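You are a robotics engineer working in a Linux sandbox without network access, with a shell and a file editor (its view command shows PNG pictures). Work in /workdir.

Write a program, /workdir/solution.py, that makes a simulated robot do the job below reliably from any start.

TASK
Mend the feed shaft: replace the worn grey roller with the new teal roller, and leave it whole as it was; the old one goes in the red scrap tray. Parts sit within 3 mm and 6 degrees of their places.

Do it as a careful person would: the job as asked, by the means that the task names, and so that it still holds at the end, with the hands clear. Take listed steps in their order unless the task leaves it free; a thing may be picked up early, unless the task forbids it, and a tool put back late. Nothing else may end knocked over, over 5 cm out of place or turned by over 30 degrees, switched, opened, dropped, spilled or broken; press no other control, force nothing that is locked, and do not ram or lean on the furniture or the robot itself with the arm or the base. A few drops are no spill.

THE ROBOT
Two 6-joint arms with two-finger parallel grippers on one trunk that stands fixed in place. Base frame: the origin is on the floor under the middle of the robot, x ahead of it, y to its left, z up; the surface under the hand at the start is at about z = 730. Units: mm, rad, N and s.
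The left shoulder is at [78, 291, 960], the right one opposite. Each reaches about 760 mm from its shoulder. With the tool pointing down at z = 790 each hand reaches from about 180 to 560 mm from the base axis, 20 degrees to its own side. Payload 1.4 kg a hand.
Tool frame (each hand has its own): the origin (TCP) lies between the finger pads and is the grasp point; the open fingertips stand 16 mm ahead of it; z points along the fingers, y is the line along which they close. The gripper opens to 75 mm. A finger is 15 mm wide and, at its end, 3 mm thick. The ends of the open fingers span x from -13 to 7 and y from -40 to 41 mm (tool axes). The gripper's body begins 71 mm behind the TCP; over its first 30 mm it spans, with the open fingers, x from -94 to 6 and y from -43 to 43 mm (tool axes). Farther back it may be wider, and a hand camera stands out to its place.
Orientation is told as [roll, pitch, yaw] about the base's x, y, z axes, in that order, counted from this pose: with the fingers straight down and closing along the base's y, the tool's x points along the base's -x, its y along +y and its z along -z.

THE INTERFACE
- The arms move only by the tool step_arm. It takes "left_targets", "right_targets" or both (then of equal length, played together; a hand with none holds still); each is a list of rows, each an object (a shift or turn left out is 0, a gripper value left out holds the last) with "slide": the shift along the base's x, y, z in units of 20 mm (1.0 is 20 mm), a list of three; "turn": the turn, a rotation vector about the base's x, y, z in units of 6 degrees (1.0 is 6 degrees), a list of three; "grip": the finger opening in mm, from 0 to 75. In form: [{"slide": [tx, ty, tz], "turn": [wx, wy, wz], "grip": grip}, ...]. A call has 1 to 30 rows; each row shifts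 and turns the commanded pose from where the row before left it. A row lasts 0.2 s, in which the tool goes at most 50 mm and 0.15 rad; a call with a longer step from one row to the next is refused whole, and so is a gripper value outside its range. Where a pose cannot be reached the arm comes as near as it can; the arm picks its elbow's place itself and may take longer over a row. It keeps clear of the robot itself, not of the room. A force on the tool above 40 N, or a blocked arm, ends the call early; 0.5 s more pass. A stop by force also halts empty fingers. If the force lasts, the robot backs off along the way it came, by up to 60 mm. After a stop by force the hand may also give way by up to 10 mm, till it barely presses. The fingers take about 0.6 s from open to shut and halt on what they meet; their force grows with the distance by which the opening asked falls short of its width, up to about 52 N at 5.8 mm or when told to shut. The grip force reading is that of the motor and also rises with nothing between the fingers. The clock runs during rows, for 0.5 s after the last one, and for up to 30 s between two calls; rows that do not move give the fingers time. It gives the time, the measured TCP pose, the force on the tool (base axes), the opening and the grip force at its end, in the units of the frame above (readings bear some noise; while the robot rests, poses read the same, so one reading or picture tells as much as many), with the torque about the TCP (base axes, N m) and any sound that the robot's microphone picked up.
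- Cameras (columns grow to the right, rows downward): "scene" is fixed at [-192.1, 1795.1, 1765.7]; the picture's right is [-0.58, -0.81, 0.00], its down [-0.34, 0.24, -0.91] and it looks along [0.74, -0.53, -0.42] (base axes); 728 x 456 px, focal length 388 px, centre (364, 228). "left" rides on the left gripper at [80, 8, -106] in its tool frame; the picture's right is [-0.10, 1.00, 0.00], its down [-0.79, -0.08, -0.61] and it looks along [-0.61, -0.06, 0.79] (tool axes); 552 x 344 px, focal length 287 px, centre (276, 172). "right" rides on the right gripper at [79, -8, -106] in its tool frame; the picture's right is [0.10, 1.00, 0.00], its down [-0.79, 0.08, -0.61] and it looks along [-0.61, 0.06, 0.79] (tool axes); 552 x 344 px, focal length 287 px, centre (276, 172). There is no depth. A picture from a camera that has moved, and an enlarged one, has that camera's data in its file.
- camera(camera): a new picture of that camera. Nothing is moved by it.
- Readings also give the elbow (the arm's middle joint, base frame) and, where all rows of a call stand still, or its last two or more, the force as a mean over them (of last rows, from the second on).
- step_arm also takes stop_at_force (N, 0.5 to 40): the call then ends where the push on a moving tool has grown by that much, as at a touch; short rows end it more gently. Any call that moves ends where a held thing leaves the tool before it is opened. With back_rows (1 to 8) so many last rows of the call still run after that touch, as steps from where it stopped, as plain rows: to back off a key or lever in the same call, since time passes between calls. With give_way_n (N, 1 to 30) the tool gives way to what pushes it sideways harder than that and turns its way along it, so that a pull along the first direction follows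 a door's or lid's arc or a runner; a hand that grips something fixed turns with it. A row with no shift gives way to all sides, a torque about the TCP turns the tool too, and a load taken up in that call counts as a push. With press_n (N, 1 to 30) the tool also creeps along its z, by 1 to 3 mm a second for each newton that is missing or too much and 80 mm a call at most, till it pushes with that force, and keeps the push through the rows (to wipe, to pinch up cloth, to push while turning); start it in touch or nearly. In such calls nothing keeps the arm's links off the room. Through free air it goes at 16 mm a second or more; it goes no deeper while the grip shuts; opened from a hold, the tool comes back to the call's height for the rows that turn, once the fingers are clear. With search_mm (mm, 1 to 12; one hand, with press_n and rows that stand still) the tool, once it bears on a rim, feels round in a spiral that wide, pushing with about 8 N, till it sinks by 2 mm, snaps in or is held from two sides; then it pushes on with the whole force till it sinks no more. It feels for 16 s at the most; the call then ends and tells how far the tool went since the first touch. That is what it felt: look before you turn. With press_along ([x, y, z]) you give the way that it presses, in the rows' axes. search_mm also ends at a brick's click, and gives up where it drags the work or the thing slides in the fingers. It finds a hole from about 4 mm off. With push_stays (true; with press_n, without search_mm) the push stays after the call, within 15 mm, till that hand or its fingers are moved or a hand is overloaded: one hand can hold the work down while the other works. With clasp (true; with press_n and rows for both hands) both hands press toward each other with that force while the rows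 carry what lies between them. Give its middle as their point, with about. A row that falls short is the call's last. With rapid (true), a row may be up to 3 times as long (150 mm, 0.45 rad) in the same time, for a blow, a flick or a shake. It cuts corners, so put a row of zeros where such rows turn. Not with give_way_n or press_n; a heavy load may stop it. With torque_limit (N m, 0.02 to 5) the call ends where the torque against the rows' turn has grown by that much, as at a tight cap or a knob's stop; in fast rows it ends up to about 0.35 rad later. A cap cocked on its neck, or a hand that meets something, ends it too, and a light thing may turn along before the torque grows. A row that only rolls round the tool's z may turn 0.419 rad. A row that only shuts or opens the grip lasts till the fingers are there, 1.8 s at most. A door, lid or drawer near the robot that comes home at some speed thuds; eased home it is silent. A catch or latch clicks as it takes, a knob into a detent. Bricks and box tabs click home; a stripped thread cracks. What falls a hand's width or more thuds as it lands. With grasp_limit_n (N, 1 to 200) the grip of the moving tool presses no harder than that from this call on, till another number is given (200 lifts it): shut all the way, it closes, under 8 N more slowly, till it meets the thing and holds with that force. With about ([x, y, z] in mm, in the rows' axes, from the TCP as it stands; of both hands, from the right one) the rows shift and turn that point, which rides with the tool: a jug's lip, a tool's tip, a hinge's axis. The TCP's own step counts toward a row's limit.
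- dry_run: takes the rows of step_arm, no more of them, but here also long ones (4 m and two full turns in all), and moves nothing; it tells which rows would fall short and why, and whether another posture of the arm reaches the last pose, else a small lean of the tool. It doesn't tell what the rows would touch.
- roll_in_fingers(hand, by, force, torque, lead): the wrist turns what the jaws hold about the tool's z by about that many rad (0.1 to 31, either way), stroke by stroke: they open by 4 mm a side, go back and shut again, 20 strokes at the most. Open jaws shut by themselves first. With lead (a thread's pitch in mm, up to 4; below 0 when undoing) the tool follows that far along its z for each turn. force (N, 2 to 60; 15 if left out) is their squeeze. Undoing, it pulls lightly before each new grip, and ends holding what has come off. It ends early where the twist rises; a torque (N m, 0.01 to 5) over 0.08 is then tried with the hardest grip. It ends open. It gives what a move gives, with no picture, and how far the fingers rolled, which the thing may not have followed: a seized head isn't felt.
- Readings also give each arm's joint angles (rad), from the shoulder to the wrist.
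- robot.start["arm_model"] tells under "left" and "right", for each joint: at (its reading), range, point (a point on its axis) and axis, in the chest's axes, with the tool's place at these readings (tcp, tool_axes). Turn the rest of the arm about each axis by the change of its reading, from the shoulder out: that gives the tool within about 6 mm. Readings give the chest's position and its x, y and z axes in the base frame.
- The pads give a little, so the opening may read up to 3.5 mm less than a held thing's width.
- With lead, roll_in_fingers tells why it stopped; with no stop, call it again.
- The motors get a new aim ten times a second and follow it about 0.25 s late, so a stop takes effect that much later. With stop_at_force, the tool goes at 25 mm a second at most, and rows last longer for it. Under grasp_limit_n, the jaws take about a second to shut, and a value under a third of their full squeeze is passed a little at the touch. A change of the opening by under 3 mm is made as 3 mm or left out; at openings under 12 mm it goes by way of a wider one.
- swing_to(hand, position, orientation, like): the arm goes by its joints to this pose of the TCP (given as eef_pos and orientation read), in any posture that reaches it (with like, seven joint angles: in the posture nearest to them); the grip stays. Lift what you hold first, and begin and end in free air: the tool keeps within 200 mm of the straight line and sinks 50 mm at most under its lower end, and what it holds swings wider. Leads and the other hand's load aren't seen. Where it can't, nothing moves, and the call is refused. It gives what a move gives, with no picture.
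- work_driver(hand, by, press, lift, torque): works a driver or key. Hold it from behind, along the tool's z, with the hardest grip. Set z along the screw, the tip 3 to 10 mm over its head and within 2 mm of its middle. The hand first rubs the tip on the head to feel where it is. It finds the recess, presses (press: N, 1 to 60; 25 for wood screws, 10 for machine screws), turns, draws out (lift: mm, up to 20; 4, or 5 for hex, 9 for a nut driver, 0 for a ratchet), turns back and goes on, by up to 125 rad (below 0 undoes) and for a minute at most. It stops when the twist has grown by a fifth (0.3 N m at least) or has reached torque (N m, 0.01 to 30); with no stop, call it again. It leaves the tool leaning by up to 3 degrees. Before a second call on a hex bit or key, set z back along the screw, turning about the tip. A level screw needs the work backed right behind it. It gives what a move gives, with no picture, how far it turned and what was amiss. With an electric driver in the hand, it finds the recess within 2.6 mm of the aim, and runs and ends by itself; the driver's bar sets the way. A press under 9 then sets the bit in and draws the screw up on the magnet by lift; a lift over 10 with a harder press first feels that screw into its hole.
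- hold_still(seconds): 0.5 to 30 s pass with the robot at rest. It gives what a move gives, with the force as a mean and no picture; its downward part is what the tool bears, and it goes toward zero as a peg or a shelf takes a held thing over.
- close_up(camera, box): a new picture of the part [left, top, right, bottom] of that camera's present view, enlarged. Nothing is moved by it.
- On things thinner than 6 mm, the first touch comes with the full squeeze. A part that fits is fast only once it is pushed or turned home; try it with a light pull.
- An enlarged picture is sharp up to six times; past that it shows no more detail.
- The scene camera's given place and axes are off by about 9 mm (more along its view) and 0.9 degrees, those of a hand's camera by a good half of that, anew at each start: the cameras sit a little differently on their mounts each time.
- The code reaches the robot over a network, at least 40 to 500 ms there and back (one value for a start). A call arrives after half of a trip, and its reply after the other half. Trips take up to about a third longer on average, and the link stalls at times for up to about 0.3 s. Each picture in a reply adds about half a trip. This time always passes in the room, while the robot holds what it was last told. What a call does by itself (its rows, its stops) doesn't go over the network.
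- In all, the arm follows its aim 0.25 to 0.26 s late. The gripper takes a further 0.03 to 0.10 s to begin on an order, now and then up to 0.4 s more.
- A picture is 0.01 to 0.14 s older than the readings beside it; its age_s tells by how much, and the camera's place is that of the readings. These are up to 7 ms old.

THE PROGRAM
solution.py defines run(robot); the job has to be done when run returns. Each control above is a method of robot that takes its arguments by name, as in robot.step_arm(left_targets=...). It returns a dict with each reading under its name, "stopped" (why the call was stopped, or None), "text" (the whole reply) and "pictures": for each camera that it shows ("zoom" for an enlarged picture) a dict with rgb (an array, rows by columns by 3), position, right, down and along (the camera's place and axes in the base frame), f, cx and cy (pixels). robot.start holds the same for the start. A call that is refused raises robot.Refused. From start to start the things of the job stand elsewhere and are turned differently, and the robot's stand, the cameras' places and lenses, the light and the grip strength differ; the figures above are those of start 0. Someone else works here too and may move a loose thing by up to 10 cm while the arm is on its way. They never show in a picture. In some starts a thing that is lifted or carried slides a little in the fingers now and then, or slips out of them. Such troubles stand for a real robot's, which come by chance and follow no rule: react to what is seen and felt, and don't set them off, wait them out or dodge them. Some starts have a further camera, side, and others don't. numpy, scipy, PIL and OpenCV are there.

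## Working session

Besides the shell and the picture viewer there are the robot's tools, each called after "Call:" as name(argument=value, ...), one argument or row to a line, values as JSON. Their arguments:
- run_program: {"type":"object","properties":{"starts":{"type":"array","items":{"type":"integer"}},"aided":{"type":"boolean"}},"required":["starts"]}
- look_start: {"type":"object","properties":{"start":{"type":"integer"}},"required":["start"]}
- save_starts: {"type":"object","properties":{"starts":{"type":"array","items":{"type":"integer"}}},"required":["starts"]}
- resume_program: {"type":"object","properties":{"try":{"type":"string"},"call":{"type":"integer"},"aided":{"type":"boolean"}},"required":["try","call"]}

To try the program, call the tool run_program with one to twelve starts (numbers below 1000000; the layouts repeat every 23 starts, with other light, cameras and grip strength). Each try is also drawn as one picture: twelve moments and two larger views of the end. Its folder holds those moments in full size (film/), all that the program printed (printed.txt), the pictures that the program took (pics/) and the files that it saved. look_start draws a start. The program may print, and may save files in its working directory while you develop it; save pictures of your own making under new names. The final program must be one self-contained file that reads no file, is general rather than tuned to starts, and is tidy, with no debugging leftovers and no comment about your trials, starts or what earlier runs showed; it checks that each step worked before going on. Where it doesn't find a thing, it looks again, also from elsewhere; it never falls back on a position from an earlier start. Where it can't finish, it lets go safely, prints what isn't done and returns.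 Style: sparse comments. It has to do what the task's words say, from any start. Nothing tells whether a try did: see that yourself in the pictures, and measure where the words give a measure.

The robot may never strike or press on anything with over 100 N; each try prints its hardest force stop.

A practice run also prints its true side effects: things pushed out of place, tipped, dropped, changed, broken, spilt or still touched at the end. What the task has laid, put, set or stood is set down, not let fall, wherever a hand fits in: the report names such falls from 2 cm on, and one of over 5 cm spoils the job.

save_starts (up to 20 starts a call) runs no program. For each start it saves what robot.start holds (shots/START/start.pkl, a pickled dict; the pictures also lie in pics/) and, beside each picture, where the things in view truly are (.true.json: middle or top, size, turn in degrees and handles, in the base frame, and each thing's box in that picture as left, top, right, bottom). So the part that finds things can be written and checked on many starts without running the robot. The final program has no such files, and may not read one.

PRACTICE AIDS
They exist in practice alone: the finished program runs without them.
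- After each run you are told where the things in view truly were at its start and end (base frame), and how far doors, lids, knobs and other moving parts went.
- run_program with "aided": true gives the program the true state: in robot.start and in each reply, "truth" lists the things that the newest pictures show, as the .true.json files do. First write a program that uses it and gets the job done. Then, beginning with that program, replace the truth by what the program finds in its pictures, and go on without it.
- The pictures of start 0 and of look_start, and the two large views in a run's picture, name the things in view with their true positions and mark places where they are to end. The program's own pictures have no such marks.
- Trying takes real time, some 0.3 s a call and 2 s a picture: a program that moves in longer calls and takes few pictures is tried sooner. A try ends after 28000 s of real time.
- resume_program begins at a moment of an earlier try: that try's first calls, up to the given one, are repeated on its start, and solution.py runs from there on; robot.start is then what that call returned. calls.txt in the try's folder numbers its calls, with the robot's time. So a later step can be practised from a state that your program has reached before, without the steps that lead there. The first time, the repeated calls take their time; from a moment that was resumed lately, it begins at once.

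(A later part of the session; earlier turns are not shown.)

```bash
cd /workdir; cat src/g_job.py
```

```text
class Job(Planner):
    def __init__(self, robot):
        super().__init__(robot)
        self.watched = False

    @staticmethod
    def fit_load(hand, view, start):
        """The load may slide between the pads; it is taken to have swung there only where that is plain."""
        spread = (3, 3, 0.001, 0.03 if hand.load.flatted else 0.001)
        steady = fit([view], hand.load.solids, start, spread)
        swung = fit([view], hand.load.solids, steady.pose, spread, hinge=hand.pose.R[:, 1])
        angle, gain = norm(swung.pose.axis - steady.pose.axis), swung.evidence - steady.evidence
        return swung if angle > rad(4) and gain > 0.08 * steady.count else steady

    def see_load(self, hand):
        """Measures how the load sits in the fingers."""
        part, tool = hand.load, hand.pose
        view = hand.look((tool * hand.seen)(part.middle), 80)
        best, most = tool * hand.seen, 0
        for turn, reach in [(0, 5)] + [(turn, 20) for turn in range(-40, 41, 8)]:
            pose = tool * Pose(TIP / 2, spin([0, rad(turn), 0])) * Pose(-TIP / 2) * hand.seen
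            shifts = grid((reach, 0.7), (0.7, 0.7), (reach, 0.7)) @ tool.R.T
            found = self.fit_load(hand, view, pose + shifts[match(view, part.solids, pose, shifts).argmax()])
            moved = norm(found.pose(part.middle) - tool(hand.seen(part.middle)))
            evidence = found.evidence - found.count * (0.1 + moved / 100 + abs(turn) / 300)
            if evidence > most and (moved < 6 or colour_share(view, part.solids, found.pose)[0] > 0.5):
                best, most = found.pose, evidence
                if reach == 5 and found.quality > 0.55:
                    break
        hand.seen = hand.held = tool.inv * best

    def sight(self, hand, part):
        """Updates the pose of a loose part from close by, and tells whether it is still there."""
        place = self.places[part]
        view = hand.look(place(part.middle), 100)
        turn = 0.1 if part.flatted or abs(place.axis[2]) < 0.9 else 0.001
        found = track(view, part.solids, place, 22, (8, 1.5, 0.002, turn))
        if found and (part is not GEAR or norm(found.p - place.p) < 8):
            self.places[part] = found.turned(tooth_phase(view, found)) if part is GEAR and stands(found) else found
        else:
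            self.lose(part, (found or place)(part.middle))
        return part in self.places

    def pick(self, hand, part, grasp):
        hand.grip(grasp.width + OPENING)
        hand.travel(self.places[part] * grasp.tool + 45 * UP)
        if not self.sight(hand, part):
            raise Trouble(f"the {part.name} isn't where it was")
        place = self.places[part]
        tool = place * grasp.tool
        self.lose(part, place(part.middle))
        hand.move(tool + 32 * UP, step=12)
        hand.approach(tool, 10 * UP)
        hand.close_on(part, place, grasp.width)
        hand.move(tool + 40 * UP, step=12)
        self.see_load(hand)

    def lower(self, hand, place, clearance):
        """Lowers the load from a clearance above the place, and lets go once it bears on something."""
        part, axes = hand.load, hand.carrying(place).R
        hand.travel(hand.carrying(place) + (clearance + 20) * UP)
        self.see_load(hand)
        if not stands(place):
            place = part.resting(part.foot(place), axes @ hand.held.R)
        hand.move(hand.carrying(place) + clearance * UP, step=5)
        if hand.touch_down(hand.carrying(place)) > 14:
            self.avoided.append(place(part.middle))
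            raise Trouble(f"something is in the way of the {part.name}")
        self.places[part] = part.resting(part.foot(hand.pose * hand.held), settled(part, place.R))
        hand.grip(hand.gap + OPENING)
        hand.move(hand.pose + 48 * UP, step=15)

    def set_down(self, hand, place):
        part = hand.load
        self.lower(hand, place, 12)
        key_unsure = part is GEAR and WORN not in self.stack
        if key_unsure or not (stands(place) and self.sight(hand, part)):
            self.lose(part, place(part.middle))
            self.find(part)

    def park(self, hand):
        part = hand.load
        for pitch in all_release_pitches(part, hand.held) + [rad(25)]:
            for place in self.landings(hand, part, hand.held, hand.gap, pitch, self.spots(part)):
                return self.set_down(hand, place)
        raise Trouble(f"there is no room for the {part.name}")

    def fetch(self, part):
        """Picks a part up in a way that suits where it belongs, standing it elsewhere first if need be."""
        for _ in range(5):
            taker = self.taker(part, self.places[part], self.suiting(part))
            if taker:
                hand, grasp, self.places[part] = taker
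                self.pick(hand, part, grasp)
                return hand
            hand, grasp, place = self.plan_relay(part)
            self.pick(hand, part, grasp)
            self.set_down(hand, place)
        raise Trouble(f"the {part.name} can't be taken the right way round")

    def hold_stand(self, hand):
        """Brings the shut fingertips onto the stand's foot and returns their pose."""
        tool = self.holding_pose(hand)
        way = heading(bearing(tool.axis))
        hand.grip(0)
        hand.travel(tool + (90 * UP - 60 * way), alone=False)
        hand.approach(tool + 3 * UP, 8 * UP - 12 * way, 2)
        for force in (5, 15):
            hand.move(tool, push=-force * UP, step=5, learn=0)
        return tool

    def free_stand(self, hand, tool):
        way = heading(bearing(tool.axis))
        hand.move(tool + 3 * UP, step=5)
        hand.move(tool + (10 * UP - 15 * way), tool + (90 * UP - 90 * way))
        hand.grip(75)
        hand.withdraw()

    def pull_cap(self, hand, holding):
        tool = hand.pose
        for force in range(4, 56, 3):
            if force % 9 == 4 and hand.other.force[2] < 28:
                hand.other.move(holding, push=-(24 + force / 2) * UP, step=5, learn=0)
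            hand.move(tool + force / 6 * UP, push=force * UP, step=3, learn=0, rest=2)
            if hand.pose.p[2] - tool.p[2] > 12:
                return self.sounds.append("pop")
        raise Trouble("the cap doesn't come off")

    def reach_for(self, part):
        """Brings the left hand's open fingers up to the topmost part on the shaft, and returns their grasp."""
        for hand, grasp in self.shaft_grasps(part, [self.left]):
            hand.grip(grasp.width + OPENING)
            tool = self.seat(part) * grasp.tool
            hand.travel(tool - 50 * heading(facing(tool)))
            self.sight_stand(hand)
            return grasp
        raise Trouble("the shaft is out of reach")

    def take_hold(self, part, grasp):
        tool = self.seat(part) * grasp.tool
        self.left.approach(tool, -12 * heading(facing(tool)))
        self.left.close_on(part, self.seat(part), grasp.width)
        self.stack.pop()

    def take_off(self, part):
        """Lifts the topmost part off the shaft with the left hand; for the cap, the right one holds the stand down."""
        hand, grasp = self.left, self.reach_for(part)
        if part is CAP:
            holding = self.hold_stand(hand.other)
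            self.sight_stand(hand)
            self.take_hold(part, grasp)
            self.pull_cap(hand, holding)
            hand.move(hand.carrying(self.seat(part, SHAFT_TOP + 35)), step=10)
            self.free_stand(hand.other, holding)
        else:
            self.take_hold(part, grasp)
            hand.slide(hand.carrying(self.seat(part, SHAFT_TOP + 12)))
            hand.move(hand.carrying(self.seat(part, SHAFT_TOP + 35)), step=10)
        return hand

    def scrap(self, hand):
        self.see_load(hand)
        self.lower(hand, self.landing_in_tray(hand), 34)
        self.find_tray(hand)

    @property
    def scrapped(self):
        return (WORN in self.places and self.tray is not None
                and norm((self.places[WORN](WORN.middle) - self.tray)[:2]) < 50)

    def load_on_stand(self, hand):
        return self.stand.inv * hand.pose * hand.held

    def correction(self, view, part, place):
        """What puts a camera right against the stand; the part at its place hides some of that."""
        view, shape = view.without(place(part.corners)), assembly(self.stack)
        found = fit([view], shape, hunt(view, shape, self.stand, 6), (2, 1, 0.004, 0.002), prior=self.stand)
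        if found.quality < 0.3:
            raise Trouble("the shaft isn't where it was")
        return self.stand * found.pose.inv

    def gauge(self, hand):
        """Measures where the load is beside the shaft's tip, with both cameras."""
        part, place = hand.load, hand.pose * hand.seen
        view = hand.look(place.p - 20 * UP, 150)
        correction = self.correction(view, part, place)
        place = correction * place
        if self.watched:
            side_view = hand.other.look(self.stand(75 * UP), 175)
            side_view.camera = self.correction(side_view, part, place) * side_view.camera
            place = cross_check(correction(view.camera.p), side_view, part, place)
        hand.held = Pose(hand.pose.inv(place.p), hand.seen.R)

    def align(self, hand, turn):
        """Brings the load's bore over the shaft's tip."""
        def above(height):
            return hand.carrying(self.seat(hand.load, SHAFT_TOP + height).turned(turn))

        hand.move(hand.pose + UP * max(SHAFT_TOP + 8 - self.load_on_stand(hand).p[2], 0), above(14), step=5)
        self.see_load(hand)
        hand.move(above(9), step=4)
        self.gauge(hand)
        for _ in range(4):
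            hand.approach(above(4), 8 * UP, tries=1)
            self.gauge(hand)
            off = self.load_on_stand(hand)
            if norm(off.p[:2]) < 1.7 and norm(off.axis[:2]) < 0.035:
                return

    def threaded(self, hand):
        """Whether the shaft is in the load's bore; the cap goes on so little that only sight can tell."""
        if hand.load is CAP:
            self.see_load(hand)
            self.gauge(hand)
        aside, height = (3, CAP.seat + 4.5) if hand.load is CAP else (8, THREADED)
        off = self.load_on_stand(hand).p
        return norm(off[:2]) < aside and off[2] < height

    def thread(self, hand):
        part = hand.load
        for turn in (0, 0, 0) + (11, -11, 22, -22) * part.keyed:
            self.align(hand, rad(turn))
            hand.feel_down(4, 6 if part is CAP else 20)
            if self.load_on_stand(hand).p[2] > THREADED:
                hand.feel_down(5, search_mm=3.5)
            if self.threaded(hand):
                return
        raise Trouble(f"the {part.name} doesn't go onto the shaft")

    def push_cap(self, hand, tool, most):
        """Pushes ever harder till the cap snaps home, then works it round in case it is down but cocked."""
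        pushes = [(force, 0 * UP) for force in range(4, most + 1, 4)]
        pushes += [(12, 3 * heading(facing(tool) + way)) for way in rad([0, 90, 180, 270, 0])]
        for force, aside in pushes:
            if not self.cap_fast and hand.pose.p[2] > tool.p[2] - 18:
                hand.move(tool + (aside - force / 8 * UP), push=-force * UP, step=3, learn=0, rest=2)
        for _ in range(2):
            hand.move(hand.pose + 2 * UP, step=3, learn=0)

    def sink(self, hand):
        """Lowers a threaded load to its seat; where it binds, a lighter grip lets it line up with the shaft."""
        for attempt in range(4):
            depth = self.load_on_stand(hand).p[2] - hand.load.seat
            if depth < 3:
                return
            if attempt:
                hand.squeeze(20)
                hand.rock(hand.carrying(self.seat(hand.load, hand.load.seat + depth + 2)), UP, rad(3))
            hand.feel_down(5 + attempt, depth)

    def leave_on_shaft(self, hand):
        """Seats a threaded load, lets go, backs away and looks whether it sits as it should."""
        part = hand.load
        if part is CAP:
            self.push_cap(hand, hand.carrying(self.seat(part)), 24)
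        else:
            self.sink(hand)
        self.lose(part, self.stand.p)
        hand.grip(hand.gap + OPENING)
        hand.move(hand.pose + 7 * UP, hand.pose + (7 * UP - 50 * heading(facing(hand.pose))), step=15)
        if not self.seated(self.sight_stand(hand), part):
            raise Trouble(f"the {part.name} isn't on its seat")
        self.stack.append(part)

    def watch(self, hand, lookout):
        try:
            hand.travel(lookout, alone=False)
        except Trouble:
            return False
        self.sight_stand(hand)
        return True

    def put_on(self, hand):
        tools = [hand.carrying(self.seat(hand.load, height)) for height in (SHAFT_TOP + 28, SHAFT_TOP, hand.load.seat)]
        hand.travel(tools[0])
        hand.other.grip(75)
        lookouts = islice(self.lookouts(hand, tools, hand.gap + OPENING), 3)
        self.watched = any(self.watch(hand.other, lookout) for lookout in lookouts)
        if not self.watched:
            hand.other.withdraw()
        self.thread(hand)
        self.leave_on_shaft(hand)

    def press_on_top(self):
        hand, top = self.left, (CAP.seat + CAP.length + 2) * UP
        yaw = hand.yaw_to(self.stand.p)
        above = self.stand(top + 50 * UP)
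        pitch = next((pitch for pitch in rad([15, 22, 30]) if hand.arm.reaches(tip_at(above, yaw, pitch))), rad(36))
        hand.travel(tip_at(self.stand(top + 25 * UP), yaw, pitch) - 25 * heading(yaw))
        hand.grip(0)
        self.sight_stand(hand)
        tool = tip_at(self.stand(top), yaw, pitch) + 0.5 * heading(yaw)
        hand.approach(tool + 3 * UP, 9 * UP)
        self.push_cap(hand, tool, 36)
        hand.move(tool + 2 * UP, tool + 25 * UP, step=5)
        hand.grip(75)

    def press_by_sides(self):
        self.take_hold(CAP, self.reach_for(CAP))
        self.leave_on_shaft(self.left)

    def fasten_cap(self):
        for press in (self.press_on_top, self.press_by_sides) * 2:
            if not self.cap_fast:
                press()
        if not self.cap_fast:
            self.take_off(CAP)
            raise Trouble("the cap doesn't snap home")

    def retreat(self, hand):
        """Gets the hand clear of whatever it was at; a load on the shaft stays there."""
        if hand.lost_load:
            self.lose(hand.load, hand.pose.p)
            hand.load = None
        if hand.load and (self.cap_fast if hand.load is CAP else self.threaded(hand)):
            self.leave_on_shaft(hand)
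        tool = hand.pose
        if not hand.load and self.stand and norm((tool.p - self.stand.p)[:2]) < 45 and tool.p[2] < TABLE + 145:
            way = unit(tool.axis * [1, 1, 0])
            hand.move(tool + 4 * UP, tool + (10 * UP - 55 * way), tool + (60 * UP - 100 * way), step=8, learn=0)
        hand.move(hand.pose + UP * max(TABLE + 185 - hand.pose.p[2], 0), step=15, learn=0)
        if not hand.load:
            hand.grip(75)

    def recover(self):
        for hand in self.hands:
            self.retreat(hand)
        if self.table:
            self.find_stand()
            for hand in self.hands:
                if hand.load:
                    self.park(hand)

    def step(self):
        """Does the next thing, and tells whether the job is done."""
        if not self.table:
            self.survey()
        elif lost := [part for part in [WORN] + MENDED if self.is_lost(part)]:
            self.find(lost[0])
        elif WORN in self.stack[:-1]:
            self.park(self.take_off(self.stack[-1]))
        elif not self.scrapped:
            self.find_tray(self.left)
            self.scrap(self.take_off(WORN) if WORN in self.stack else self.fetch(WORN))
        elif self.stack != MENDED:
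            self.put_on(self.fetch(MENDED[len(self.stack)]))
        elif not self.cap_fast:
            self.fasten_cap()
        else:
            return self.check()
        return False

    def check(self):
        """A last look at the shaft and the tray."""
        self.find_stand()
        tray = self.tray
        self.find_tray(self.left)
        if norm(self.tray - tray) > 15:
            self.lose(WORN, self.tray)
        return self.scrapped

    def left_undone(self):
        if not self.scrapped:
            yield "the worn roller isn't in the scrap tray"
        for part in MENDED:
            if part not in self.stack:
                yield f"the {part.name} isn't on the shaft"
        if CAP in self.stack and not self.cap_fast:
            yield "the cap isn't pressed home"

    def work(self):
        troubled = False
        while self.setbacks < 12:
            try:
                if troubled:
                    self.recover()
                troubled = False
                if self.step():
                    return
            except (Trouble, ValueError) as trouble:
                print("Setback:", trouble)
                self.setbacks += 1
                troubled = True

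    def finish(self):
        """Puts down whatever is still held and takes the hands clear."""
        for action, hand in product((self.retreat, self.park) * 3 + (Hand.withdraw,), self.hands):
            try:
                if hand.load or action != self.park:
                    action(hand)
            except (Trouble, ValueError) as trouble:
                print("Setback:", trouble)


def run(robot):
    job = Job(robot)
    job.work()
    job.finish()
    undone = list(job.left_undone())
    print("Not done: " + "; ".join(undone) if undone else "Done: the shaft is mended and the worn roller scrapped.")
```

```bash
cd /workdir; cat src/a_base.py src/d_hand.py
```

```text
"""Replace the worn roller of the feed shaft and put the shaft together again.

World frame: the robot's base frame, with each arm's joint errors calibrated out by sight.
A part's frame has its origin at the middle of its lower end, z along its axis and x toward its flat.
"""
from collections import namedtuple
from copy import copy
from dataclasses import dataclass
from functools import cached_property, lru_cache, partial, reduce
from itertools import combinations, islice, product

import cv2
import numpy as np
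from scipy.optimize import least_squares
from scipy.spatial import ConvexHull, KDTree
from scipy.spatial.transform import Rotation

TABLE = 730.0
UP = np.array([0.0, 0.0, 1.0])
CAMERA, WRIST = np.array([80, 0, -106]), np.array([0, 0, -210])  # in tool axes
JOINTS = [0, 1, 3, 4, 5, 6]
JOINT_STIFFNESS = np.array([300, 300, 300, 22, 22, 22.0])  # N m / rad
LEAST_ELBOW_BEND = 0.48
rad = np.radians


class Trouble(Exception):
    pass


def norm(v):
    return np.sqrt(np.square(v).sum(-1))


def unit(v):
    return v / np.maximum(norm(v), 1e-9)[..., None]


def wrap(angle):
    return (angle + np.pi) % (2 * np.pi) - np.pi


def heading(angle):
    return np.array([np.cos(angle), np.sin(angle), 0.0])


def bearing(v):
    return np.arctan2(v[1], v[0])


def spin(vector):
    return cv2.Rodrigues(np.asarray(vector, float))[0]


def spin_of(matrix):
    return Rotation.from_matrix(matrix).as_rotvec()


def swing(a, b):
    """The smallest rotation that takes direction a to direction b."""
    axis = np.cross(a, b)
    return spin(unit(axis) * np.arctan2(norm(axis), a @ b))


def attitude(yaw, pitch, roll=0.0):
    """Tool axes with the fingers leaning from straight down toward yaw, then rolled about themselves."""
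    return spin(UP * yaw) @ spin([0, -pitch, 0]) @ np.diag([-1.0, 1, -1]) @ spin(UP * roll)


class Pose:
    def __init__(self, p=(0, 0, 0), R=np.eye(3)):
        self.p, self.R = np.array(p, float), np.array(R, float)

    def __call__(self, points):
        return np.asarray(points, float) @ self.R.T + self.p

    def __mul__(self, other):
        return Pose(self(other.p), self.R @ other.R)

    def __add__(self, shift):
        return Pose(self.p + shift, self.R)

    def __sub__(self, shift):
        return Pose(self.p - shift, self.R)

    @property
    def inv(self):
        return Pose(-self.p @ self.R, self.R.T)

    @property
    def axis(self):
        return self.R[:, 2]

    @property
    def yaw(self):
        return bearing(swing(self.axis, UP) @ self.R[:, 0])

    def nudged(self, x):
        """Shifted by x[:3] and turned by x[3:], both in its own axes."""
        return self * Pose(x[:3], spin(x[3:]))

    def turned(self, angle):
        return Pose(self.p, self.R @ spin(UP * angle))

    def toward(self, other, share):
        return Pose(self.p + share * (other.p - self.p), spin(share * spin_of(other.R @ self.R.T)) @ self.R)


def alike(a, b, distance, angle):
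    return norm(a.p - b.p) < distance and np.trace(a.R.T @ b.R) > 1 + 2 * np.cos(angle)


def upright(p, yaw=0.0):
    return Pose(p, spin(UP * yaw))


def stands(place):
    return place.axis[2] > np.cos(rad(8))


class Arm:
    def __init__(self, model, chest):
        self.at = np.array(model["at"])[JOINTS]
        self.low, self.high = np.array(model["range"])[JOINTS].T
        self.points = chest(model["point"])[JOINTS]
        self.axes = unit(np.array(model["axis"])[JOINTS] @ chest.R.T)
        self.tool = chest * Pose(model["tcp"], Rotation.from_matrix(np.array(model["tool_axes"]).T).as_matrix())
        self.missed = []

    def chain(self, q):
        """The tool's pose, and the places and directions of the joints' axes."""
        link, points, axes = Pose(), [], []
        for point, axis, angle in zip(self.points, self.axes, q - self.at):
            points.append(link(point))
            axes.append(link.R @ axis)
            turn = spin(axis * angle)
            link = link * Pose(point - turn @ point, turn)
        return link * self.tool, points, axes

    def forward(self, q):
        """The tool's pose and its Jacobian."""
        tool, points, axes = self.chain(q)
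        return tool, np.hstack([np.cross(axes, tool.p - points), axes]).T

    def inverse(self, goal):
        """Joint angles for a pose, and by how much they miss it."""
        q = self.at.copy()
        q[0] += self.axes[0][2] * wrap(bearing(goal.p - self.points[0]) - bearing(self.points[3] - self.points[0]))
        q[3:] = 0.7, np.pi / 2, 0
        weight = np.array([1, 1, 1, 200, 200, 200])
        for _ in range(30):
            tool, jacobian = self.forward(q)
            miss = weight * np.r_[goal.p - tool.p, spin_of(goal.R @ tool.R.T)]
            if norm(miss) < 0.02:
                break
            jacobian = jacobian * weight[:, None]
            step = np.linalg.solve(jacobian.T @ jacobian + 20 * np.eye(6), jacobian.T @ miss)
            q = np.clip(q + step * min(1, 0.5 / np.abs(step).max()), self.low, self.high)
        return q, norm(miss)

    def skeleton(self, goal):
        """Points along the arm's links when the tool is at the goal."""
        joints = [*self.chain(self.inverse(goal)[0])[1], goal(-90 * UP)]
        return np.linspace(joints[:-1], joints[1:], 12).reshape(-1, 3)

    def meets_body(self, goal, margin=0):
        camera, wrist = goal([CAMERA, WRIST])
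        return (camera[0] < 205 + margin and camera[2] < 900 + margin or goal.p[0] < 230 + margin and goal.p[2] < 870
                or norm((camera - self.points[0])[:2]) < 115 + margin and camera[2] < 1020 or wrist[0] < 110 + margin)

    def reaches(self, goal, margin=0.1):
        if (self.meets_body(goal, 200 * margin) or norm(goal(WRIST) - self.points[0]) > 560
                or any(alike(goal, pose, 40, 0.25) for pose in self.missed)):
            return False
        q, miss = self.inverse(goal)
        return miss < 1 and min(*(q - self.low), *(self.high - q), q[2] - LEAST_ELBOW_BEND) > margin


Shot = namedtuple("Shot", "picture camera read q gap beside")


class Hand:
    def __init__(self, robot, side, sounds):
        start = robot.start
        self.robot, self.side, self.sounds, self.other = robot, side, sounds, None
        self.arm = Arm(start["arm_model"][side], Pose(start["chest position"], np.array(start["chest axes"]).T))
        self.shoulder = self.arm.points[0]
        self.offsets, self.lag, self.mount = np.zeros(6), np.zeros(6), Pose()
        self.white = white_of(start["pictures"][side]["rgb"])
        self.note(start)
        self.command = self.read
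        self.whole = self.load = self.seen = self.held = None
        self.blocked = False
        self.home = Pose([260, np.sign(self.shoulder[1]) * 340, TABLE + 230], attitude(0, rad(10)))

    def note(self, reply):
        side = self.side
        turn = Rotation.from_euler("xyz", reply[side + "_orientation"]).as_matrix()
        self.read = Pose(reply[side + "_eef_pos"], turn @ attitude(0, 0))
        self.q = np.array(reply[side + "_joint angles"])[JOINTS]
        self.gap, self.force = reply[side + "_finger_gap"], np.array(reply[side + "_ft_force"])

    def drift(self, q):
        """What takes the tool's pose as read to its pose in the world."""
        return self.arm.forward(q + self.offsets)[0] * self.arm.forward(q)[0].inv

    @property
    def pose(self):
        return self.drift(self.q) * self.read

    @property
    def lost_load(self):
        return self.load and self.gap < 6

    def yaw_to(self, point):
        return bearing((point - self.shoulder).T)

    def aim(self, goal, push=(0, 0, 0)):
        """The command that holds the tool at goal while it pushes with that force."""
        q = self.q + self.arm.inverse(goal)[0] - self.arm.inverse(self.pose)[0]
        tool, jacobian = self.arm.forward(q)
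        bent = self.arm.forward(q + jacobian[:3].T @ push / 1000 / JOINT_STIFFNESS)[0]
        wanted = bent * tool.inv * self.drift(q).inv * goal
        return Pose(wanted.p + self.lag[:3], spin(self.lag[3:]) @ wanted.R)

    def play(self, rows, **options):
        """Runs the rows and tells whether all of them were carried out."""
        for first in range(0, len(rows), 30):
            try:
                reply = self.robot.step_arm(**{self.side + "_targets": rows[first:first + 30]}, **options)
            except self.robot.Refused as refusal:
                self.rebase()
                raise Trouble(f"a move was refused: {refusal}") from None
            self.note(reply)
            self.other.note(reply)
            self.sounds += [sound for sound in reply.get("heard", "").split(", ") if sound in ("snap", "pop")]
            self.blocked = bool(reply["stopped"])
            done = not self.blocked and "out of reach" not in reply["text"]
            if not done:
                self.rebase()
            if self.lost_load:
                raise Trouble(f"the {self.load.name} slipped out of the {self.side} hand")
            if not done:
                return False
        return True

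    def rebase(self):
        self.command = Pose(self.read.p + self.lag[:3], spin(self.lag[3:]) @ self.read.R)

    def move(self, *goals, step=40, push=(0, 0, 0), learn=0.4, rest=1, **options):
        """Goes through the goals by at most step a row; learn is the share of the final miss to allow for later."""
        rows = []
        for goal in goals:
            command = self.aim(goal, push)
            shift, turn = command.p - self.command.p, spin_of(command.R @ self.command.R.T)
            count = int(max(norm(shift) / step, norm(turn) / 0.12)) + 1
            rows += [{"slide": (shift / count / 20).tolist(), "turn": (turn / count / rad(6)).tolist()}] * count
            self.command = command
        done = self.play(rows + [{}] * rest, **options)
        if done:
            lag = np.r_[self.command.p - self.read.p, spin_of(self.command.R @ self.read.R.T)]
            self.lag += learn * (lag - self.lag)
        return done

    def raised(self, pose, height):
        """The pose lifted to a height, with the fingers leaning out or in as far as the reach demands."""
        hinge = heading(self.yaw_to(pose.p) - np.pi / 2)
        place = pose.p + UP * max(height - pose.p[2], 0)
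        poses = [Pose(place, spin(hinge * lean) @ pose.R) for lean in rad([0, 12, -15, 24, -30, 40, -45])]
        return next((pose for pose in poses if self.arm.reaches(pose, 0.06)), poses[0])

    def travel(self, goal, alone=True):
        """Goes up, across above everything on the table, and down to the goal; alone, the other hand makes room."""
        if alone:
            self.other.withdraw()
        for extra in (0, 70):
            here = self.pose
            height = max(TABLE + 185, min(here.p[2], goal.p[2])) + extra
            first, last = self.raised(here, height), self.raised(goal, height)
            route = [first, self.raised(first.toward(last, 0.5), height), last] * (not alike(here, goal, 60, 0.3))
            if self.move(*route, goal, step=22 if self.load else 40) or alike(self.pose, goal, 15, 0.1):
                return
            if self.blocked:
                break
        self.arm.missed = self.arm.missed[-3:] + [goal]
        raise Trouble(f"the {self.side} hand didn't get where it should")

    def withdraw(self):
        if norm(self.pose.p - self.home.p) > 30:
            self.travel(self.home, alone=False)

    def viewpoints(self, point, distance, turn):
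        """Poses from which the camera sees a point clear of the fingers."""
        for share, pitch in product((1, 0.5, 0), rad([15, 25, 5, -5, 35, -15])):
            pose = looking_at(point, distance, self.yaw_to(point) + share * turn, pitch, rad(22))
            if self.arm.reaches(pose):
                yield pose

    def approach(self, goal, back, within=1.4, tries=3):
        """Comes to the goal the same way at each try, so that the joints' friction can be allowed for."""
        for _ in range(tries):
            self.move(goal + back, step=15, learn=0, rest=0)
            self.move(goal, step=4, learn=0.7)
            if norm(self.pose.p - goal.p) < within:
                return

    def feel_down(self, force, depth=0, **options):
        """Lets the load sink as far as it goes under a light push."""
        self.play([{}] * min(3 + int(depth / 2.5), 30), press_n=force, press_along=[0, 0, -1], **options)
        self.rebase()

    def grip(self, opening):
        self.load = None
        self.play([{"grip": float(opening)}, {}, {}], grasp_limit_n=200)

    def squeeze(self, force):
        self.play([{"grip": 0.0}, {}], grasp_limit_n=force)

    def close_on(self, part, place, width):
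        self.grip(0)
        if not min(width, part.body.radius + part.body.flat) - 4.5 < self.gap < max(width, 2 * part.body.radius) + 2:
            self.grip(min(width + 20, 75))
            raise Trouble(f"the fingers missed the {part.name}")
        self.load = part
        self.seen = self.held = part.pinched(self.pose.inv * place, self.gap)

    def carrying(self, place):
        """The tool pose that brings the load to a place."""
        return place * self.held.inv

    def touch_down(self, goal):
        """Lowers the load till it bears on something, and tells how far above the goal that was."""
        for force in (4, 6, 9):
            self.move(goal - 8 * UP, step=2, learn=0, rest=0, stop_at_force=force)
            if self.pose.p[2] - goal.p[2] < 3:
                break
        return self.pose.p[2] - goal.p[2]

    def slide(self, goal):
        """Moves the load along the shaft, easing it free where it binds."""
        way = unit(goal.p - self.pose.p)
        self.move(goal + way * min(5 - norm(goal.p - self.pose.p), 0), step=3, learn=0, rest=0)
        for attempt in range(6):
            if self.move(goal, step=5, learn=0, stop_at_force=6 + attempt):
                return
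            here = goal - way * (norm(goal.p - self.pose.p) + 2)
            self.rock(here, way, rad(3))
        raise Trouble(f"the {self.load.name} sticks on the shaft")

    def rock(self, tool, axis, angle, **options):
        """Turns the load to and fro about its middle."""
        middle = (tool * self.held).p
        turns = [Pose(middle, spin(axis * angle * k)) * Pose(-middle) for k in (0, 1, -1, 0)]
        self.move(*[turn * tool for turn in turns], step=2, learn=0, **options)

    def shoot(self, point=None, span=None):
        """A picture, enlarged to span millimetres from top to bottom round the point if one is given."""
        if point is None:
            self.whole = self.framed(self.robot.camera(camera=self.side)["pictures"][self.side])
            return self.whole
        whole = self.view(self.whole._replace(read=self.read, q=self.q), bare=True)
        half = whole.size / 2 * np.clip(span / whole.grain(point) / whole.size[1], 1 / 6, 1)
        middle = np.clip(whole.project(point), half, whole.size - half)
        box = np.round(np.r_[middle - half, middle + half]).astype(int).tolist()
        return self.framed(self.robot.close_up(camera=self.side, box=box)["pictures"]["zoom"])

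    def framed(self, picture):
        axes = Rotation.from_matrix(np.array([picture[k] for k in ("right", "down", "along")]).T).as_matrix()
        picture = dict(picture, rgb=np.uint8(np.minimum(picture["rgb"] / self.white + 0.5, 255)))
        return Shot(picture, self.read.inv * Pose(picture["position"], axes), self.read, self.q, self.gap,
                    (self.other.read, self.other.q, self.other.gap))

    def view(self, shot, bare=False):
        tool = self.drift(shot.q) * shot.read
        read, q, gap = shot.beside
        blocks = [] if bare else gripper_blocks(tool, shot.gap)[1:] + gripper_blocks(self.other.drift(q) * read, gap)
        return View(shot.picture, tool * self.mount * shot.camera, blocks)

    def look(self, point=None, span=None):
        return self.view(self.shoot(point, span))

    def calibrate_mount(self, shots):
        """Finds where the camera truly sits from the outline of the fingers."""
        views = [View(shot.picture, shot.camera) for shot in shots]
        shape = partial(finger_outline, shots[0].gap)
        shifts = grid((14, 0.7), (14, 0.7), (18, 2)) @ views[0].camera.R.T
        widest = sorted(views, key=lambda view: view.focal)[:3]
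        start = Pose(shifts[sum(match(view, shape, Pose(), shifts) for view in widest).argmax()])
        found = fit(views, shape, start, (5, 5, 0.006, 0.006), (4, 3, 2, 2))
        self.mount = found.pose.inv
        return found.quality


def calibrate_joints(hands, sightings, guess):
    """Finds the joint offsets that make all sightings (hand, shot, stand in tool axes) agree on one upright stand."""
    def misses(x):
        for hand, offsets in zip(hands, x[2:].reshape(-1, 6)):
            hand.offsets = offsets.copy()
        middle = np.r_[x[:2], TABLE + 60]
        seen = [hand.drift(shot.q) * shot.read * stand for hand, shot, stand in sightings]
        return np.concatenate([np.r_[pose(60 * UP) - middle, 150 * pose.axis[:2]] for pose in seen] + [x[2:] / 0.05])

    start = np.r_[guess[:2], np.zeros(6 * len(hands))]
    best = least_squares(misses, start, loss="soft_l1", f_scale=1.5, x_scale=np.r_[1, 1, [0.003] * 6 * len(hands)]).x
    return np.r_[best[:2], TABLE], np.median(np.abs(misses(best)))
```

```bash
cd /workdir; cat src/e_cell.py src/f_plan.py
```

```text
class Cell:
    """What is known of the table, and the ways to find it out."""

    def __init__(self, robot):
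        self.sounds = ["snap"]  # the cap's snaps and pops so far; it starts out fast
        self.hands = self.left, self.right = Hand(robot, "left", self.sounds), Hand(robot, "right", self.sounds)
        self.left.other, self.right.other = self.right, self.left
        self.stand = self.tray = self.table = None
        self.stack = [WORN] + MENDED[1:]
        self.places, self.last_seen = {}, {}
        self.tried, self.avoided = [], []  # places searched in vain, and places where something was in the way
        self.setbacks = 0

    @property
    def variation(self):
        """From -1 to 1, another after each setback, so that a second look is from elsewhere."""
        return np.sin(2.4 * self.setbacks)

    @property
    def cap_fast(self):
        return self.sounds[-1] == "snap"

    def seat(self, part, height=None):
        return self.stand * Pose(UP * (part.seat if height is None else height))

    def scan(self):
        """Pictures of the whole table, as (hand, shot)."""
        scans = []
        for hand in self.hands:
            side = np.sign(hand.shoulder[1])
            for yaw, pitch in ((15, 3), (25, 28), (-15, 20)):
                place = [290, side * (190 + 50 * self.variation), TABLE + 260]
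                hand.travel(Pose(place, attitude(rad(-side * yaw), rad(pitch))))
                scans.append((hand, hand.shoot()))
        return scans

    def past_stand(self, view):
        """The view, told that the stand hides what lies behind it."""
        return view.without(grid((22, 22), (22, 22), (68, 68)) + self.stand.p + 68 * UP)

    def survey(self):
        scans = self.scan()
        middle, reach = np.array([500, 0, TABLE]), (210, 360)
        for place in search([hand.view(shot) for hand, shot in scans], unkeyed(assembly(self.stack)), middle, reach):
            sightings = self.calibrate(place)
            if sightings:
                break
        else:
            raise Trouble("the feed shaft wasn't found")
        close = [hand.view(shot) for hand, shot, _ in sightings]
        self.turn_stand(close, [hand.drift(shot.q) * shot.read * stand for hand, shot, stand in sightings])
        views = [self.past_stand(hand.view(shot)) for hand, shot in scans]
        self.table = TableMap(views + [self.past_stand(view) for view in close], self.stand)
        self.tray = self.tray_in(views, middle)
        for point in self.candidates(views, NEW)[:1]:
            self.last_seen[NEW] = point

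    def calibrate(self, place):
        """Looks at the stand from several sides and calibrates both arms on it."""
        shape, sightings = unkeyed(assembly(self.stack)), []
        for hand in self.hands:
            shots, stand = [], Pose(place)
            for pitch, turn, back, height in ((8, 0, 130, 170), (29, 29, 110, 120), (46, 0, 130, 90),
                                              (29, -29, 110, 120), (29, 0, 90, 130)):
                yaw = hand.yaw_to(stand.p) + rad(turn + 10 * self.variation)
                goal = Pose(stand.p + height * UP - back * heading(yaw), attitude(yaw, rad(pitch)))
                if not hand.arm.reaches(goal, 0.05):
                    continue
                hand.move(goal) if shots else hand.travel(goal)
                shot = hand.shoot(stand(60 * UP), 210)
                found = track(hand.view(shot), shape, stand, 25 if shots else 55, (30, 30, 0.1, 0.01), 0.06)
                if found:
                    shots.append(shot)
                    stand = found
                elif not shots:
                    break
            if len(shots) < 3:
                return None
            hand.calibrate_mount(shots)
            for shot in shots:
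                found = track(hand.view(shot), shape, stand, 25, (30, 30, 0.1, 0.01), 0.06)
                sightings += [(hand, shot, shot.read.inv * found)] if found else []
        place, error = calibrate_joints(self.hands, sightings, place)
        if error > 1.5:
            raise Trouble("the views of the shaft don't agree")
        self.stand = Pose(place)
        return sightings

    def turn_stand(self, views, poses):
        """Finds which way the shaft's flat faces from the flat of the roller on it."""
        shape = assembly(self.stack)
        poses = [Pose(pose.p, swing(UP, pose.axis)) for pose in poses]
        turn = best_turn(views, [s if s.radius > s.flat > 5 else s._replace(edges="") for s in shape], poses)
        fits = [fit([view], shape, pose.turned(turn), (3, 3, 0.02, 0.2)) for view, pose in zip(views, poses)]
        self.stand = upright(self.stand.p, turn + np.median([wrap(found.pose.yaw - turn) for found in fits]))

    def unknown_ground(self, points):
        """Which points are over something other than table, board or tray that may be tall, being far enough off."""
        far = norm(points[:, :2]) > norm(self.stand.p[:2]) - 20
        return far & self.table.foreign[self.table.index(points)] & ~self.over_tray(points, 40)

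    def over_tray(self, points, margin):
        tray = np.inf if self.tray is None else self.tray
        return norm((points - tray)[..., :2]) < 60 + margin

    def clear_above(self, points):
        return not (self.unknown_ground(points) & (points[:, 2] < TABLE + 285)).any()

    def face(self, hand, point, turn=0.0, distance=330):
        """Brings the hand's camera to bear on a point from above, if it can."""
        for away in (distance, 410, 490):
            for pose in hand.viewpoints(point, away, rad(turn + 12 * self.variation)):
                if self.clear_above(pose(gripper_points(75))):
                    hand.travel(pose)
                    return True
        return False

    def sight_stand(self, hand):
        """Updates the stand's pose from a new picture, which it returns."""
        view = hand.look(self.stand(62 * UP), 175)
        found = track(view, assembly(self.stack), upright([*self.stand.p[:2], TABLE], self.stand.yaw), 10,
                      (5, 3, 0.01, 0.001))
        if not found:
            raise Trouble("the shaft isn't where it was")
        self.stand = found
        if WORN in self.stack and GEAR in self.stack:
            gear = fit([view], GEAR.solids[:2], self.seat(GEAR), (0.5, 1, 0.001, 0.001)).pose
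            self.stand = found.turned(tooth_phase(view, gear))
        return view

    def seated(self, view, part):
        solids = [solid for solid in part.solids if solid.edges != "o"]
        found = fit([view], solids, hunt(view, solids, self.seat(part), 2), (0.5, 1.5, 0.001, 0.05))
        near = norm(found.pose.p - self.seat(part).p) < 4
        return near and found.quality > 0.4 and colour_share(view, solids, found.pose)[0] > 0.5

    def find_stand(self):
        """Finds the stand again, and whether a missing part has come down its shaft."""
        hand, shape, old = self.left, unkeyed(assembly(self.stack)), np.r_[self.stand.p[:2], TABLE]
        views, poses = [], []
        for turn in (25, -25):
            self.face(hand, self.stand(70 * UP), turn, 290)
            places = [self.stand.p] if poses else [old] + search([hand.look()], shape, old, (120, 120), 2)
            for place in places:
                view = hand.look(place + 62 * UP, 190)
                found = track(view, shape, upright(place, self.stand.yaw), 12, (10, 2, 0.01, 0.001))
                if found:
                    self.stand, views, poses = found, views + [view], poses + [found]
                    break
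        if not poses:
            raise Trouble("the feed shaft wasn't found again")
        if self.stack and norm(self.stand.p - old) > 8:
            self.turn_stand(views, poses)
        for part in [WORN] + MENDED:
            if self.is_lost(part) and part.seat == MENDED[len(self.stack) % 5].seat and self.seated(views[-1], part):
                self.stack.append(part)

    def is_lost(self, part):
        return part not in [*self.stack, *self.places, self.left.load, self.right.load]

    @staticmethod
    def tray_in(views, near):
        """The middle of the scrap tray, from the view that shows it most completely."""
        best = (0.35, None)
        for view in views:
            pixels = blob(view, "red", near)
            if pixels is not None:
                points = view.at_height(pixels, TABLE + 20)[:, :2].astype(np.float32)
                centre, sides, _ = cv2.minAreaRect(points)
                misfit = np.abs(np.array(sides) / 128 - 1).max()
                if misfit < best[0]:
                    best = (misfit, np.r_[centre, TABLE + 4])
        return best[1]

    def find_tray(self, hand):
        tray = self.tray
        for _ in range(3):
            if tray is None:
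                tray = self.tray_in([owner.view(shot) for owner, shot in self.scan()], self.stand.p)
            if tray is not None and self.face(hand, tray, distance=380):
                expected, tray = tray, self.tray_in([hand.look()], tray)
                if tray is not None and norm(tray - expected) < 25:
                    self.tray = tray
                    return
        raise Trouble("the scrap tray wasn't found")

    def candidates(self, views, part):
        """Where the part may lie, the likeliest first."""
        cells = (grid((270, 3), (570, 3), (0, 1)) + [470, 0, TABLE]).reshape(181, -1, 3)
        weights = 1.0 * (norm(cells - self.stand.p) > 30)
        weights *= np.min([norm((cells - hand.shoulder)[..., :2]) for hand in self.hands], 0) < 690
        if part.colour not in HUES:
            known = [place(other.corners) for other, place in self.places.items()] + [self.stand(corners_of(STAND))]
            views = [reduce(View.without, known, view) for view in views]
            room, board = self.table.at(cells)
            weights *= np.where(self.over_tray(cells, 55) | (board > -12), 1, np.clip(room / 24, 0.05, 1))
            weights *= np.clip((norm(cells - self.stand.p) - 45) / 25, 0, 1)
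        for point in self.tried:
            weights[norm((cells - point)[..., :2]) < 25] *= 0.3
        if part in self.last_seen:
            weights /= 1 + (norm((cells - self.last_seen[part])[..., :2]) / 200) ** 2
        return likely_places(views, part, cells + (part.middle + 2 * UP), weights)

    def two_views(self, point):
        """Close views of a point from different sides, as (hand, view)."""
        for hand, turn in product(sorted(self.hands, key=lambda hand: norm(hand.shoulder - point)), (-30, 30)):
            if self.face(hand, point, turn):
                view = self.past_stand(hand.look(point, 110))
                if view.shows(point[None])[0]:
                    yield hand, view

    def inspect(self, part, point):
        """Notes the part's pose if two views show it near the point."""
        for _ in range(2):
            views = list(islice(self.two_views(point), 2))
            found = recognise([view for _, view in views], part, point) if len(views) == 2 else None
            if found is None or not -12 < part.foot(found)[2] - TABLE < 26:
                return False
            expected, point = point, found(part.middle)
            if norm(point - expected) < 18:
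                break
        if part is GEAR and stands(found):
            view = views[-1][0].look(point, 50)
            found = track(view, unkeyed(part.solids), found, 5, (3, 1, 0.001, 0.001))
            if not found:
                return False
            found = found.turned(key_turn(view, found))
            found = found.turned(tooth_phase(view, found))
        self.places[part] = found
        return True

    def find(self, part):
        """Looks for a part where it was last seen, then all over the table."""
        if part in self.last_seen and self.inspect(part, self.last_seen[part]):
            return
        views = [self.past_stand(hand.view(shot)) for hand, shot in self.scan()]
        for point in self.candidates(views, part):
            if self.inspect(part, point):
                return self.tried.clear()
            self.tried.append(point)
        raise Trouble(f"the {part.name} wasn't found")

    def lose(self, part, point):
        self.places.pop(part, None)
        self.last_seen[part] = np.r_[point[:2], TABLE + 4] + part.middle
OPENING = 20  # how much wider than a part the fingers open

# the tool's pose in the part's frame, the part's width there, and a penalty for being off square
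Grasp = namedtuple("Grasp", "tool width skew")


def grasps(part):
    """The ways of holding an upright part by its sides."""
    radius, flat = part.body.radius, part.body.flat

    def grasp(yaw, width, centre=0.0, skew=0.0):
        return Grasp(tip_at([centre, 0, part.hold] - 3 * heading(yaw), yaw, part.pitch), width, skew)

    if not part.flatted:
        return [grasp(rad(yaw), 2 * radius) for yaw in (range(15, 360, 30) if part.keyed else range(0, 360, 10))]
    return ([grasp(rad(end + skew), 2 * radius, skew=rad(abs(skew)) / 4)
             for end in (0, 180) for skew in (-22, -11, 0, 11, 22)]
            + [grasp(rad(yaw), radius + flat, (flat - radius) / 2) for yaw in (-90, 90)])


def loose_grasps(part, place):
    """The ways of taking a part by its sides or ends however it lies, with the fingertips just clear of the surface."""
    floor, middle = part.foot(place)[2], UP * (part.body.low + part.body.high) / 2
    lean = bearing(place.axis if abs(place.axis[2]) < 0.99 else place.R[:, 0])
    for yaw, pitch in product(lean + rad(np.arange(0, 360, 10)), rad([52, 45, 36, 25, 10, -10, -25])):
        axes = attitude(yaw, pitch)
        across = axes[:, 1] @ place.R
        if not 0.1 < abs(across[2]) < 0.995:
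            extent = (part.corners - middle) @ across
            tool = Pose(place(middle + across * (extent.max() + extent.min()) / 2) - 9 * axes[:, 2], axes)
            tool += UP * max(floor + 2.5 - tool([TIP, TIP * [-1, 1, 1]])[:, 2].min(), 0)
            on_corner = part.flatted and 0.38 < abs(across[0]) < 0.99
            yield Grasp(place.inv * tool, np.ptp(extent), min(3 * abs(across[2]), 0.5) + 0.6 * on_corner)


def release_pitches(part, held, standing):
    """Tool pitches at which a part that is let go ends standing, or else on its side, as (its lean, pitch)."""
    if abs(held.axis[1]) > 0.7:
        return [] if standing else [(0, rad(25)), (0, rad(10))]
    level, options = np.arctan2(-held.axis[0], -held.axis[2]), set()
    turns, leeway = ((0, 180)[:1 + part.reversible], 25) if standing else ((-90, 90), 7 if part is GEAR else 18)
    for best, (low, high) in product(wrap(level + rad(turns)), rad([(-38, 56), (-32, 50), (-26, 44), (-20, 38)])):
        options.add((abs(best - np.clip(best, low, high)), np.clip(best, low, high)))
    return sorted(option for option in options if option[0] < rad(leeway))


def all_release_pitches(part, held):
    return [pitch for standing in (True, False) for _, pitch in release_pitches(part, held, standing)]


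def facing(tool):
    """The yaw of a tool pose."""
    return bearing(tool.R[:, 1]) - np.pi / 2


def strain(hand, tool, lean=0.0):
    """How far a tool pose is turned from the arm's easiest yaw."""
    return abs(wrap(facing(tool) - hand.yaw_to(tool.p) - lean))


def stretch(hand, spots, yaws, pitch):
    """How far tool poses at these spots and yaws lie outside the arm's comfortable range."""
    ways = np.stack([np.cos(yaws), np.sin(yaws)], -1)
    wrist, camera = (spots[:, None, :2] + ways * (attitude(0, pitch) @ point)[0] for point in (WRIST, CAMERA))
    away = norm(wrist - hand.shoulder[:2])
    return np.max([away - 480 - 130 * min(pitch, 0), 240 - away, 240 - camera[..., 0], 0 * away], 0) / 40


def settled(part, axes):
    """How a part comes to rest when it is let go so turned."""
    if part.reversible and axes[2, 2] < 0:
        axes = axes * [1, -1, -1]
    return swing(axes[:, 2], UP) @ axes if axes[2, 2] > 0.7 else axes


class Planner(Cell):
    def touches(self, points, margin, part=None):
        """Which points come within a margin of the loose things other than a part."""
        hit = self.over_tray(points, 8 + margin) & (points[:, 2] < TABLE + 38) & (part is not WORN)
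        for other, place in self.places.items():
            if other is not part:
                near = norm((points - place(other.middle))[:, :2]) < other.body.radius + margin
                hit |= near & (points[:, 2] < place(other.corners)[:, 2].max() + 4 + margin)
        return hit

    def fits(self, hand, tool, gap, part, landing=False):
        """Whether the hand can come down to a pose and touch nothing but the part; a landing needs more room."""
        if strain(hand, tool) > rad(80) or norm((tool.p - hand.other.home.p)[:2]) < 225:
            return False
        points, margin = tool(gripper_points(round(gap))), max(7 - 2 * self.setbacks, 1) + 5 * landing
        height = points[:, 2] - TABLE
        apart = norm((points - self.stand.p)[:, :2]) - margin
        hit = (height < -4) | (apart < 22) & (height < 140 + margin) | (apart < 46) & (height < 20 + margin)
        hit |= self.touches(points, margin, part) & ~(self.over_tray(points, -12) & self.over_tray(tool.p[None], -12))
        room, board = self.table.at(points)
        if landing:
            hit |= (room < 4) & (board > -24) & (height < BOARD) | self.unknown_ground(points)
            hit |= self.table.foreign[self.table.index(points)] & (height < 38)
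        else:
            hit |= (board > 0) & (height < BOARD - 3 - self.setbacks)
            hit |= self.unknown_ground(points) & (norm(points[:, :2]) > norm(tool.p[:2]) + 70)
        return (not hit.any() and hand.arm.reaches(tool, 0.14 if landing else 0.1)
                and hand.arm.reaches(tool + 60 * UP, 0.09 if landing else 0.05))

    def spots(self, part):
        """Free places on the table or the board, the handiest first."""
        spots = self.stand.p + grid((260, 14), (420, 14), (0, 1))
        room, board = self.table.at(spots)
        spots[:, 2] = TABLE + BOARD * (board > 0)
        room, apart = np.maximum(room, board - 4), norm(spots - self.stand.p)
        good = (room > part.body.radius + 16) & (apart > 88) & ~self.over_tray(spots, 35)
        good &= (norm(spots[:, :2]) < norm(self.stand.p[:2]) + 40) | (board > 0)
        for other, place in self.places.items():
            if other is not part:
                good &= norm((spots - place(other.middle))[:, :2]) > max(56 - 4 * self.setbacks, 44)
        for point in self.avoided:
            good &= norm((spots - point)[:, :2]) > 45
        cost = apart - 3 * np.minimum(room, 50) - np.minimum(self.table.inland[self.table.index(spots)], 125)
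        cost += 0.3 * np.abs(norm((spots - self.left.shoulder)[:, :2]) - 450)
        return spots[good][np.argsort(cost[good])]

    def landings(self, hand, part, held, gap, pitch, spots):
        """Poses at which the hand, so pitched, can let go of a part that sits thus in its fingers."""
        options = sorted(product(range(len(spots)), range(-60, 61, 10)), key=lambda pair: pair[0] + pair[1] ** 2 / 50)
        for index, turn in options:
            spot = spots[index]
            place = part.resting(spot, attitude(hand.yaw_to(spot) + rad(turn), pitch) @ held.R)
            if self.fits(hand, place * held.inv, gap + OPENING, part, landing=len(spots) > 1):
                yield place

    def landing_in_tray(self, hand):
        for pitch in all_release_pitches(WORN, hand.held):
            for place in self.landings(hand, WORN, hand.held, hand.gap, pitch, [self.tray]):
                return place
        raise Trouble("the tray is out of reach")

    def shaft_grasps(self, part, hands):
        """The hands and grasps that suit a part on the shaft, the easiest first."""
        options = []
        for hand, grasp in product(hands, grasps(part)):
            lean = -np.sign(hand.shoulder[1]) * rad(10 + 15 * self.variation)
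            options.append((strain(hand, self.seat(part) * grasp.tool, lean) + grasp.skew, hand, grasp))
        for cost, hand, grasp in sorted(options, key=lambda option: option[0]):
            tools = [self.seat(part, height) * grasp.tool for height in (part.seat, SHAFT_TOP + 30)]
            tools.append(tools[0] - 50 * heading(facing(tools[0])))
            if cost < rad(52) and all(hand.arm.reaches(tool) for tool in tools):
                yield hand, grasp

    def suiting(self, part):
        """The hands and grasps with which a part may go on to where it belongs."""
        if part is WORN:
            return [(self.left, grasp) for grasp in grasps(part)]
        return list(self.shaft_grasps(part, self.hands if part is NEW else [self.left]))

    def taker(self, part, place, suiting, limit=70):
        """The first of these hands and grasps that can take the part where it stands, and the part's pose."""
        options = [(hand, grasp, place) for hand, grasp in suiting if stands(place)]
        if not part.keyed:
            options = [(hand, grasp, upright(place.p, place.yaw + rad(turn)))
                       for hand, grasp, _ in options[:1] for turn in sorted(range(-180, 180, 10), key=abs)]
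        for most, (hand, grasp, place) in product((40, limit), options):
            tool = place * grasp.tool
            if strain(hand, tool) < rad(most) and self.fits(hand, tool, grasp.width + OPENING, part):
                return hand, grasp, place
        return None

    def next_effort(self, part, axes, suiting, spots, yaws):
        """How awkward the next grasp is after letting go at each spot and yaw; axes is the part's turn at yaw zero."""
        standing = axes[2, 2] > 0.7
        if not standing:
            ways = [(hand, yaws + bearing(-end * axes[:, 2]), 0)
                    for hand in self.hands for end in (1, -1)[:1 + part.reversible]]
        elif part.keyed:
            ways = [(hand, yaws + facing(Pose(R=axes) * grasp.tool), grasp.skew) for hand, grasp in suiting]
        else:
            ways = [(self.left, 0 * yaws + self.left.yaw_to(spots)[:, None], 0)]
        return np.min([wrap(yaw - hand.yaw_to(spots)[:, None]) ** 2 + skew
                       + stretch(hand, spots, yaw, part.pitch if standing else rad(45)) for hand, yaw, skew in ways], 0)

    def relays(self, part, source, suiting, standing):
        """The ways to move a part and leave it standing, or else lying, as (hand, grasp, landing), easiest first."""
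        spots, turns, options = self.spots(part), rad(np.arange(-70, 71, 10)), []
        spots = np.vstack([spots[:30:2], spots[30::3]])
        awkward = np.linspace(0, 0.4, len(spots))[:, None] + 0.5 * turns ** 2
        for hand, grasp in product(self.hands, loose_grasps(part, source)):
            tool, pitches = source * grasp.tool, release_pitches(part, grasp.tool.inv, standing)
            if not pitches or not self.fits(hand, tool, grasp.width + OPENING, part):
                continue
            effort = 0.5 * strain(hand, tool) ** 2 + 0.2 * abs(tool.axis[2] + 0.8) + grasp.skew + awkward
            yaws = hand.yaw_to(spots)[:, None] + turns
            for lean, pitch in pitches:
                axes = settled(part, attitude(0, pitch) @ grasp.tool.inv.R)
                costs = effort + 2 * (lean + stretch(hand, spots, yaws, pitch))
                costs += self.next_effort(part, axes, suiting, spots, yaws)
                options += [(row.min(), hand, grasp, spot, yaw[row.argmin()], pitch)
                            for row, spot, yaw in zip(costs, spots, yaws)]
        for _, hand, grasp, spot, yaw, pitch in sorted(options, key=lambda option: option[0])[:6000]:
            place = part.resting(spot, attitude(yaw, pitch) @ grasp.tool.inv.R)
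            if self.fits(hand, place * grasp.tool, grasp.width + OPENING, part, landing=True):
                yield hand, grasp, place

    def plan_relay(self, part):
        """A hand, grasp and landing after which the part can be taken where it belongs, or at least be stood up."""
        source, suiting = self.places[part], self.suiting(part)
        for standing in (True, False):
            first, tried = None, [source]
            for hand, grasp, place in islice(self.relays(part, source, suiting, standing), 400):
                rest = part.resting(part.foot(place), settled(part, place.R))
                if len(tried) > 30 or any(alike(rest, other, 25, 0.15) for other in tried):
                    continue
                if self.taker(part, rest, suiting, 55) if standing else any(self.relays(part, rest, suiting, True)):
                    return hand, grasp, place
                first, tried = first or (hand, grasp, place), tried + [rest]
            if first:
                return first
        raise Trouble(f"the {part.name} is out of reach")

    def holding_pose(self, hand):
        """Where the hand's shut fingertips press on the stand's foot from the side."""
        for turn, pitch in product((0, 12, -10, 24, 36), (55, 45)):
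            yaw = hand.yaw_to(self.stand.p) + rad(turn)
            axes = attitude(yaw, rad(pitch), rad(-90))
            tool = Pose(self.stand.p + (BASE_TOP + 2) * UP - 19 * heading(yaw) - 16 * axes[:, 2], axes)
            points = tool(gripper_points(0)) - 12 * heading(yaw)
            if hand.arm.reaches(tool, 0.05) and not self.touches(points, 8).any():
                return tool
        raise Trouble("the stand can't be held down")

    def lookouts(self, hand, tools, gap):
        """Poses from which the other hand sees the shaft's tip from the side, clear of this one at these poses."""
        taken = KDTree(np.vstack([tool(gripper_points(round(gap))) for tool in tools]))
        links, arm = KDTree(np.vstack([hand.arm.skeleton(tool) for tool in tools])), hand.other.arm
        for distance, spread, pitch in product((310, 350, 400), (75, 65, 85, 55, 100, 45), (28, 22, 38, 14)):
            yaw = facing(tools[0]) + np.sign(hand.shoulder[1]) * rad(spread)
            pose = looking_at(self.stand.p + 75 * UP, distance, yaw, rad(pitch), rad(40))
            points = pose(gripper_points(75))
            if (taken.query(points)[0].min() > 25 and self.clear_above(points) and arm.reaches(pose, 0.05)
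                    and links.query(arm.skeleton(pose))[0].min() > 125):
                yield pose
```

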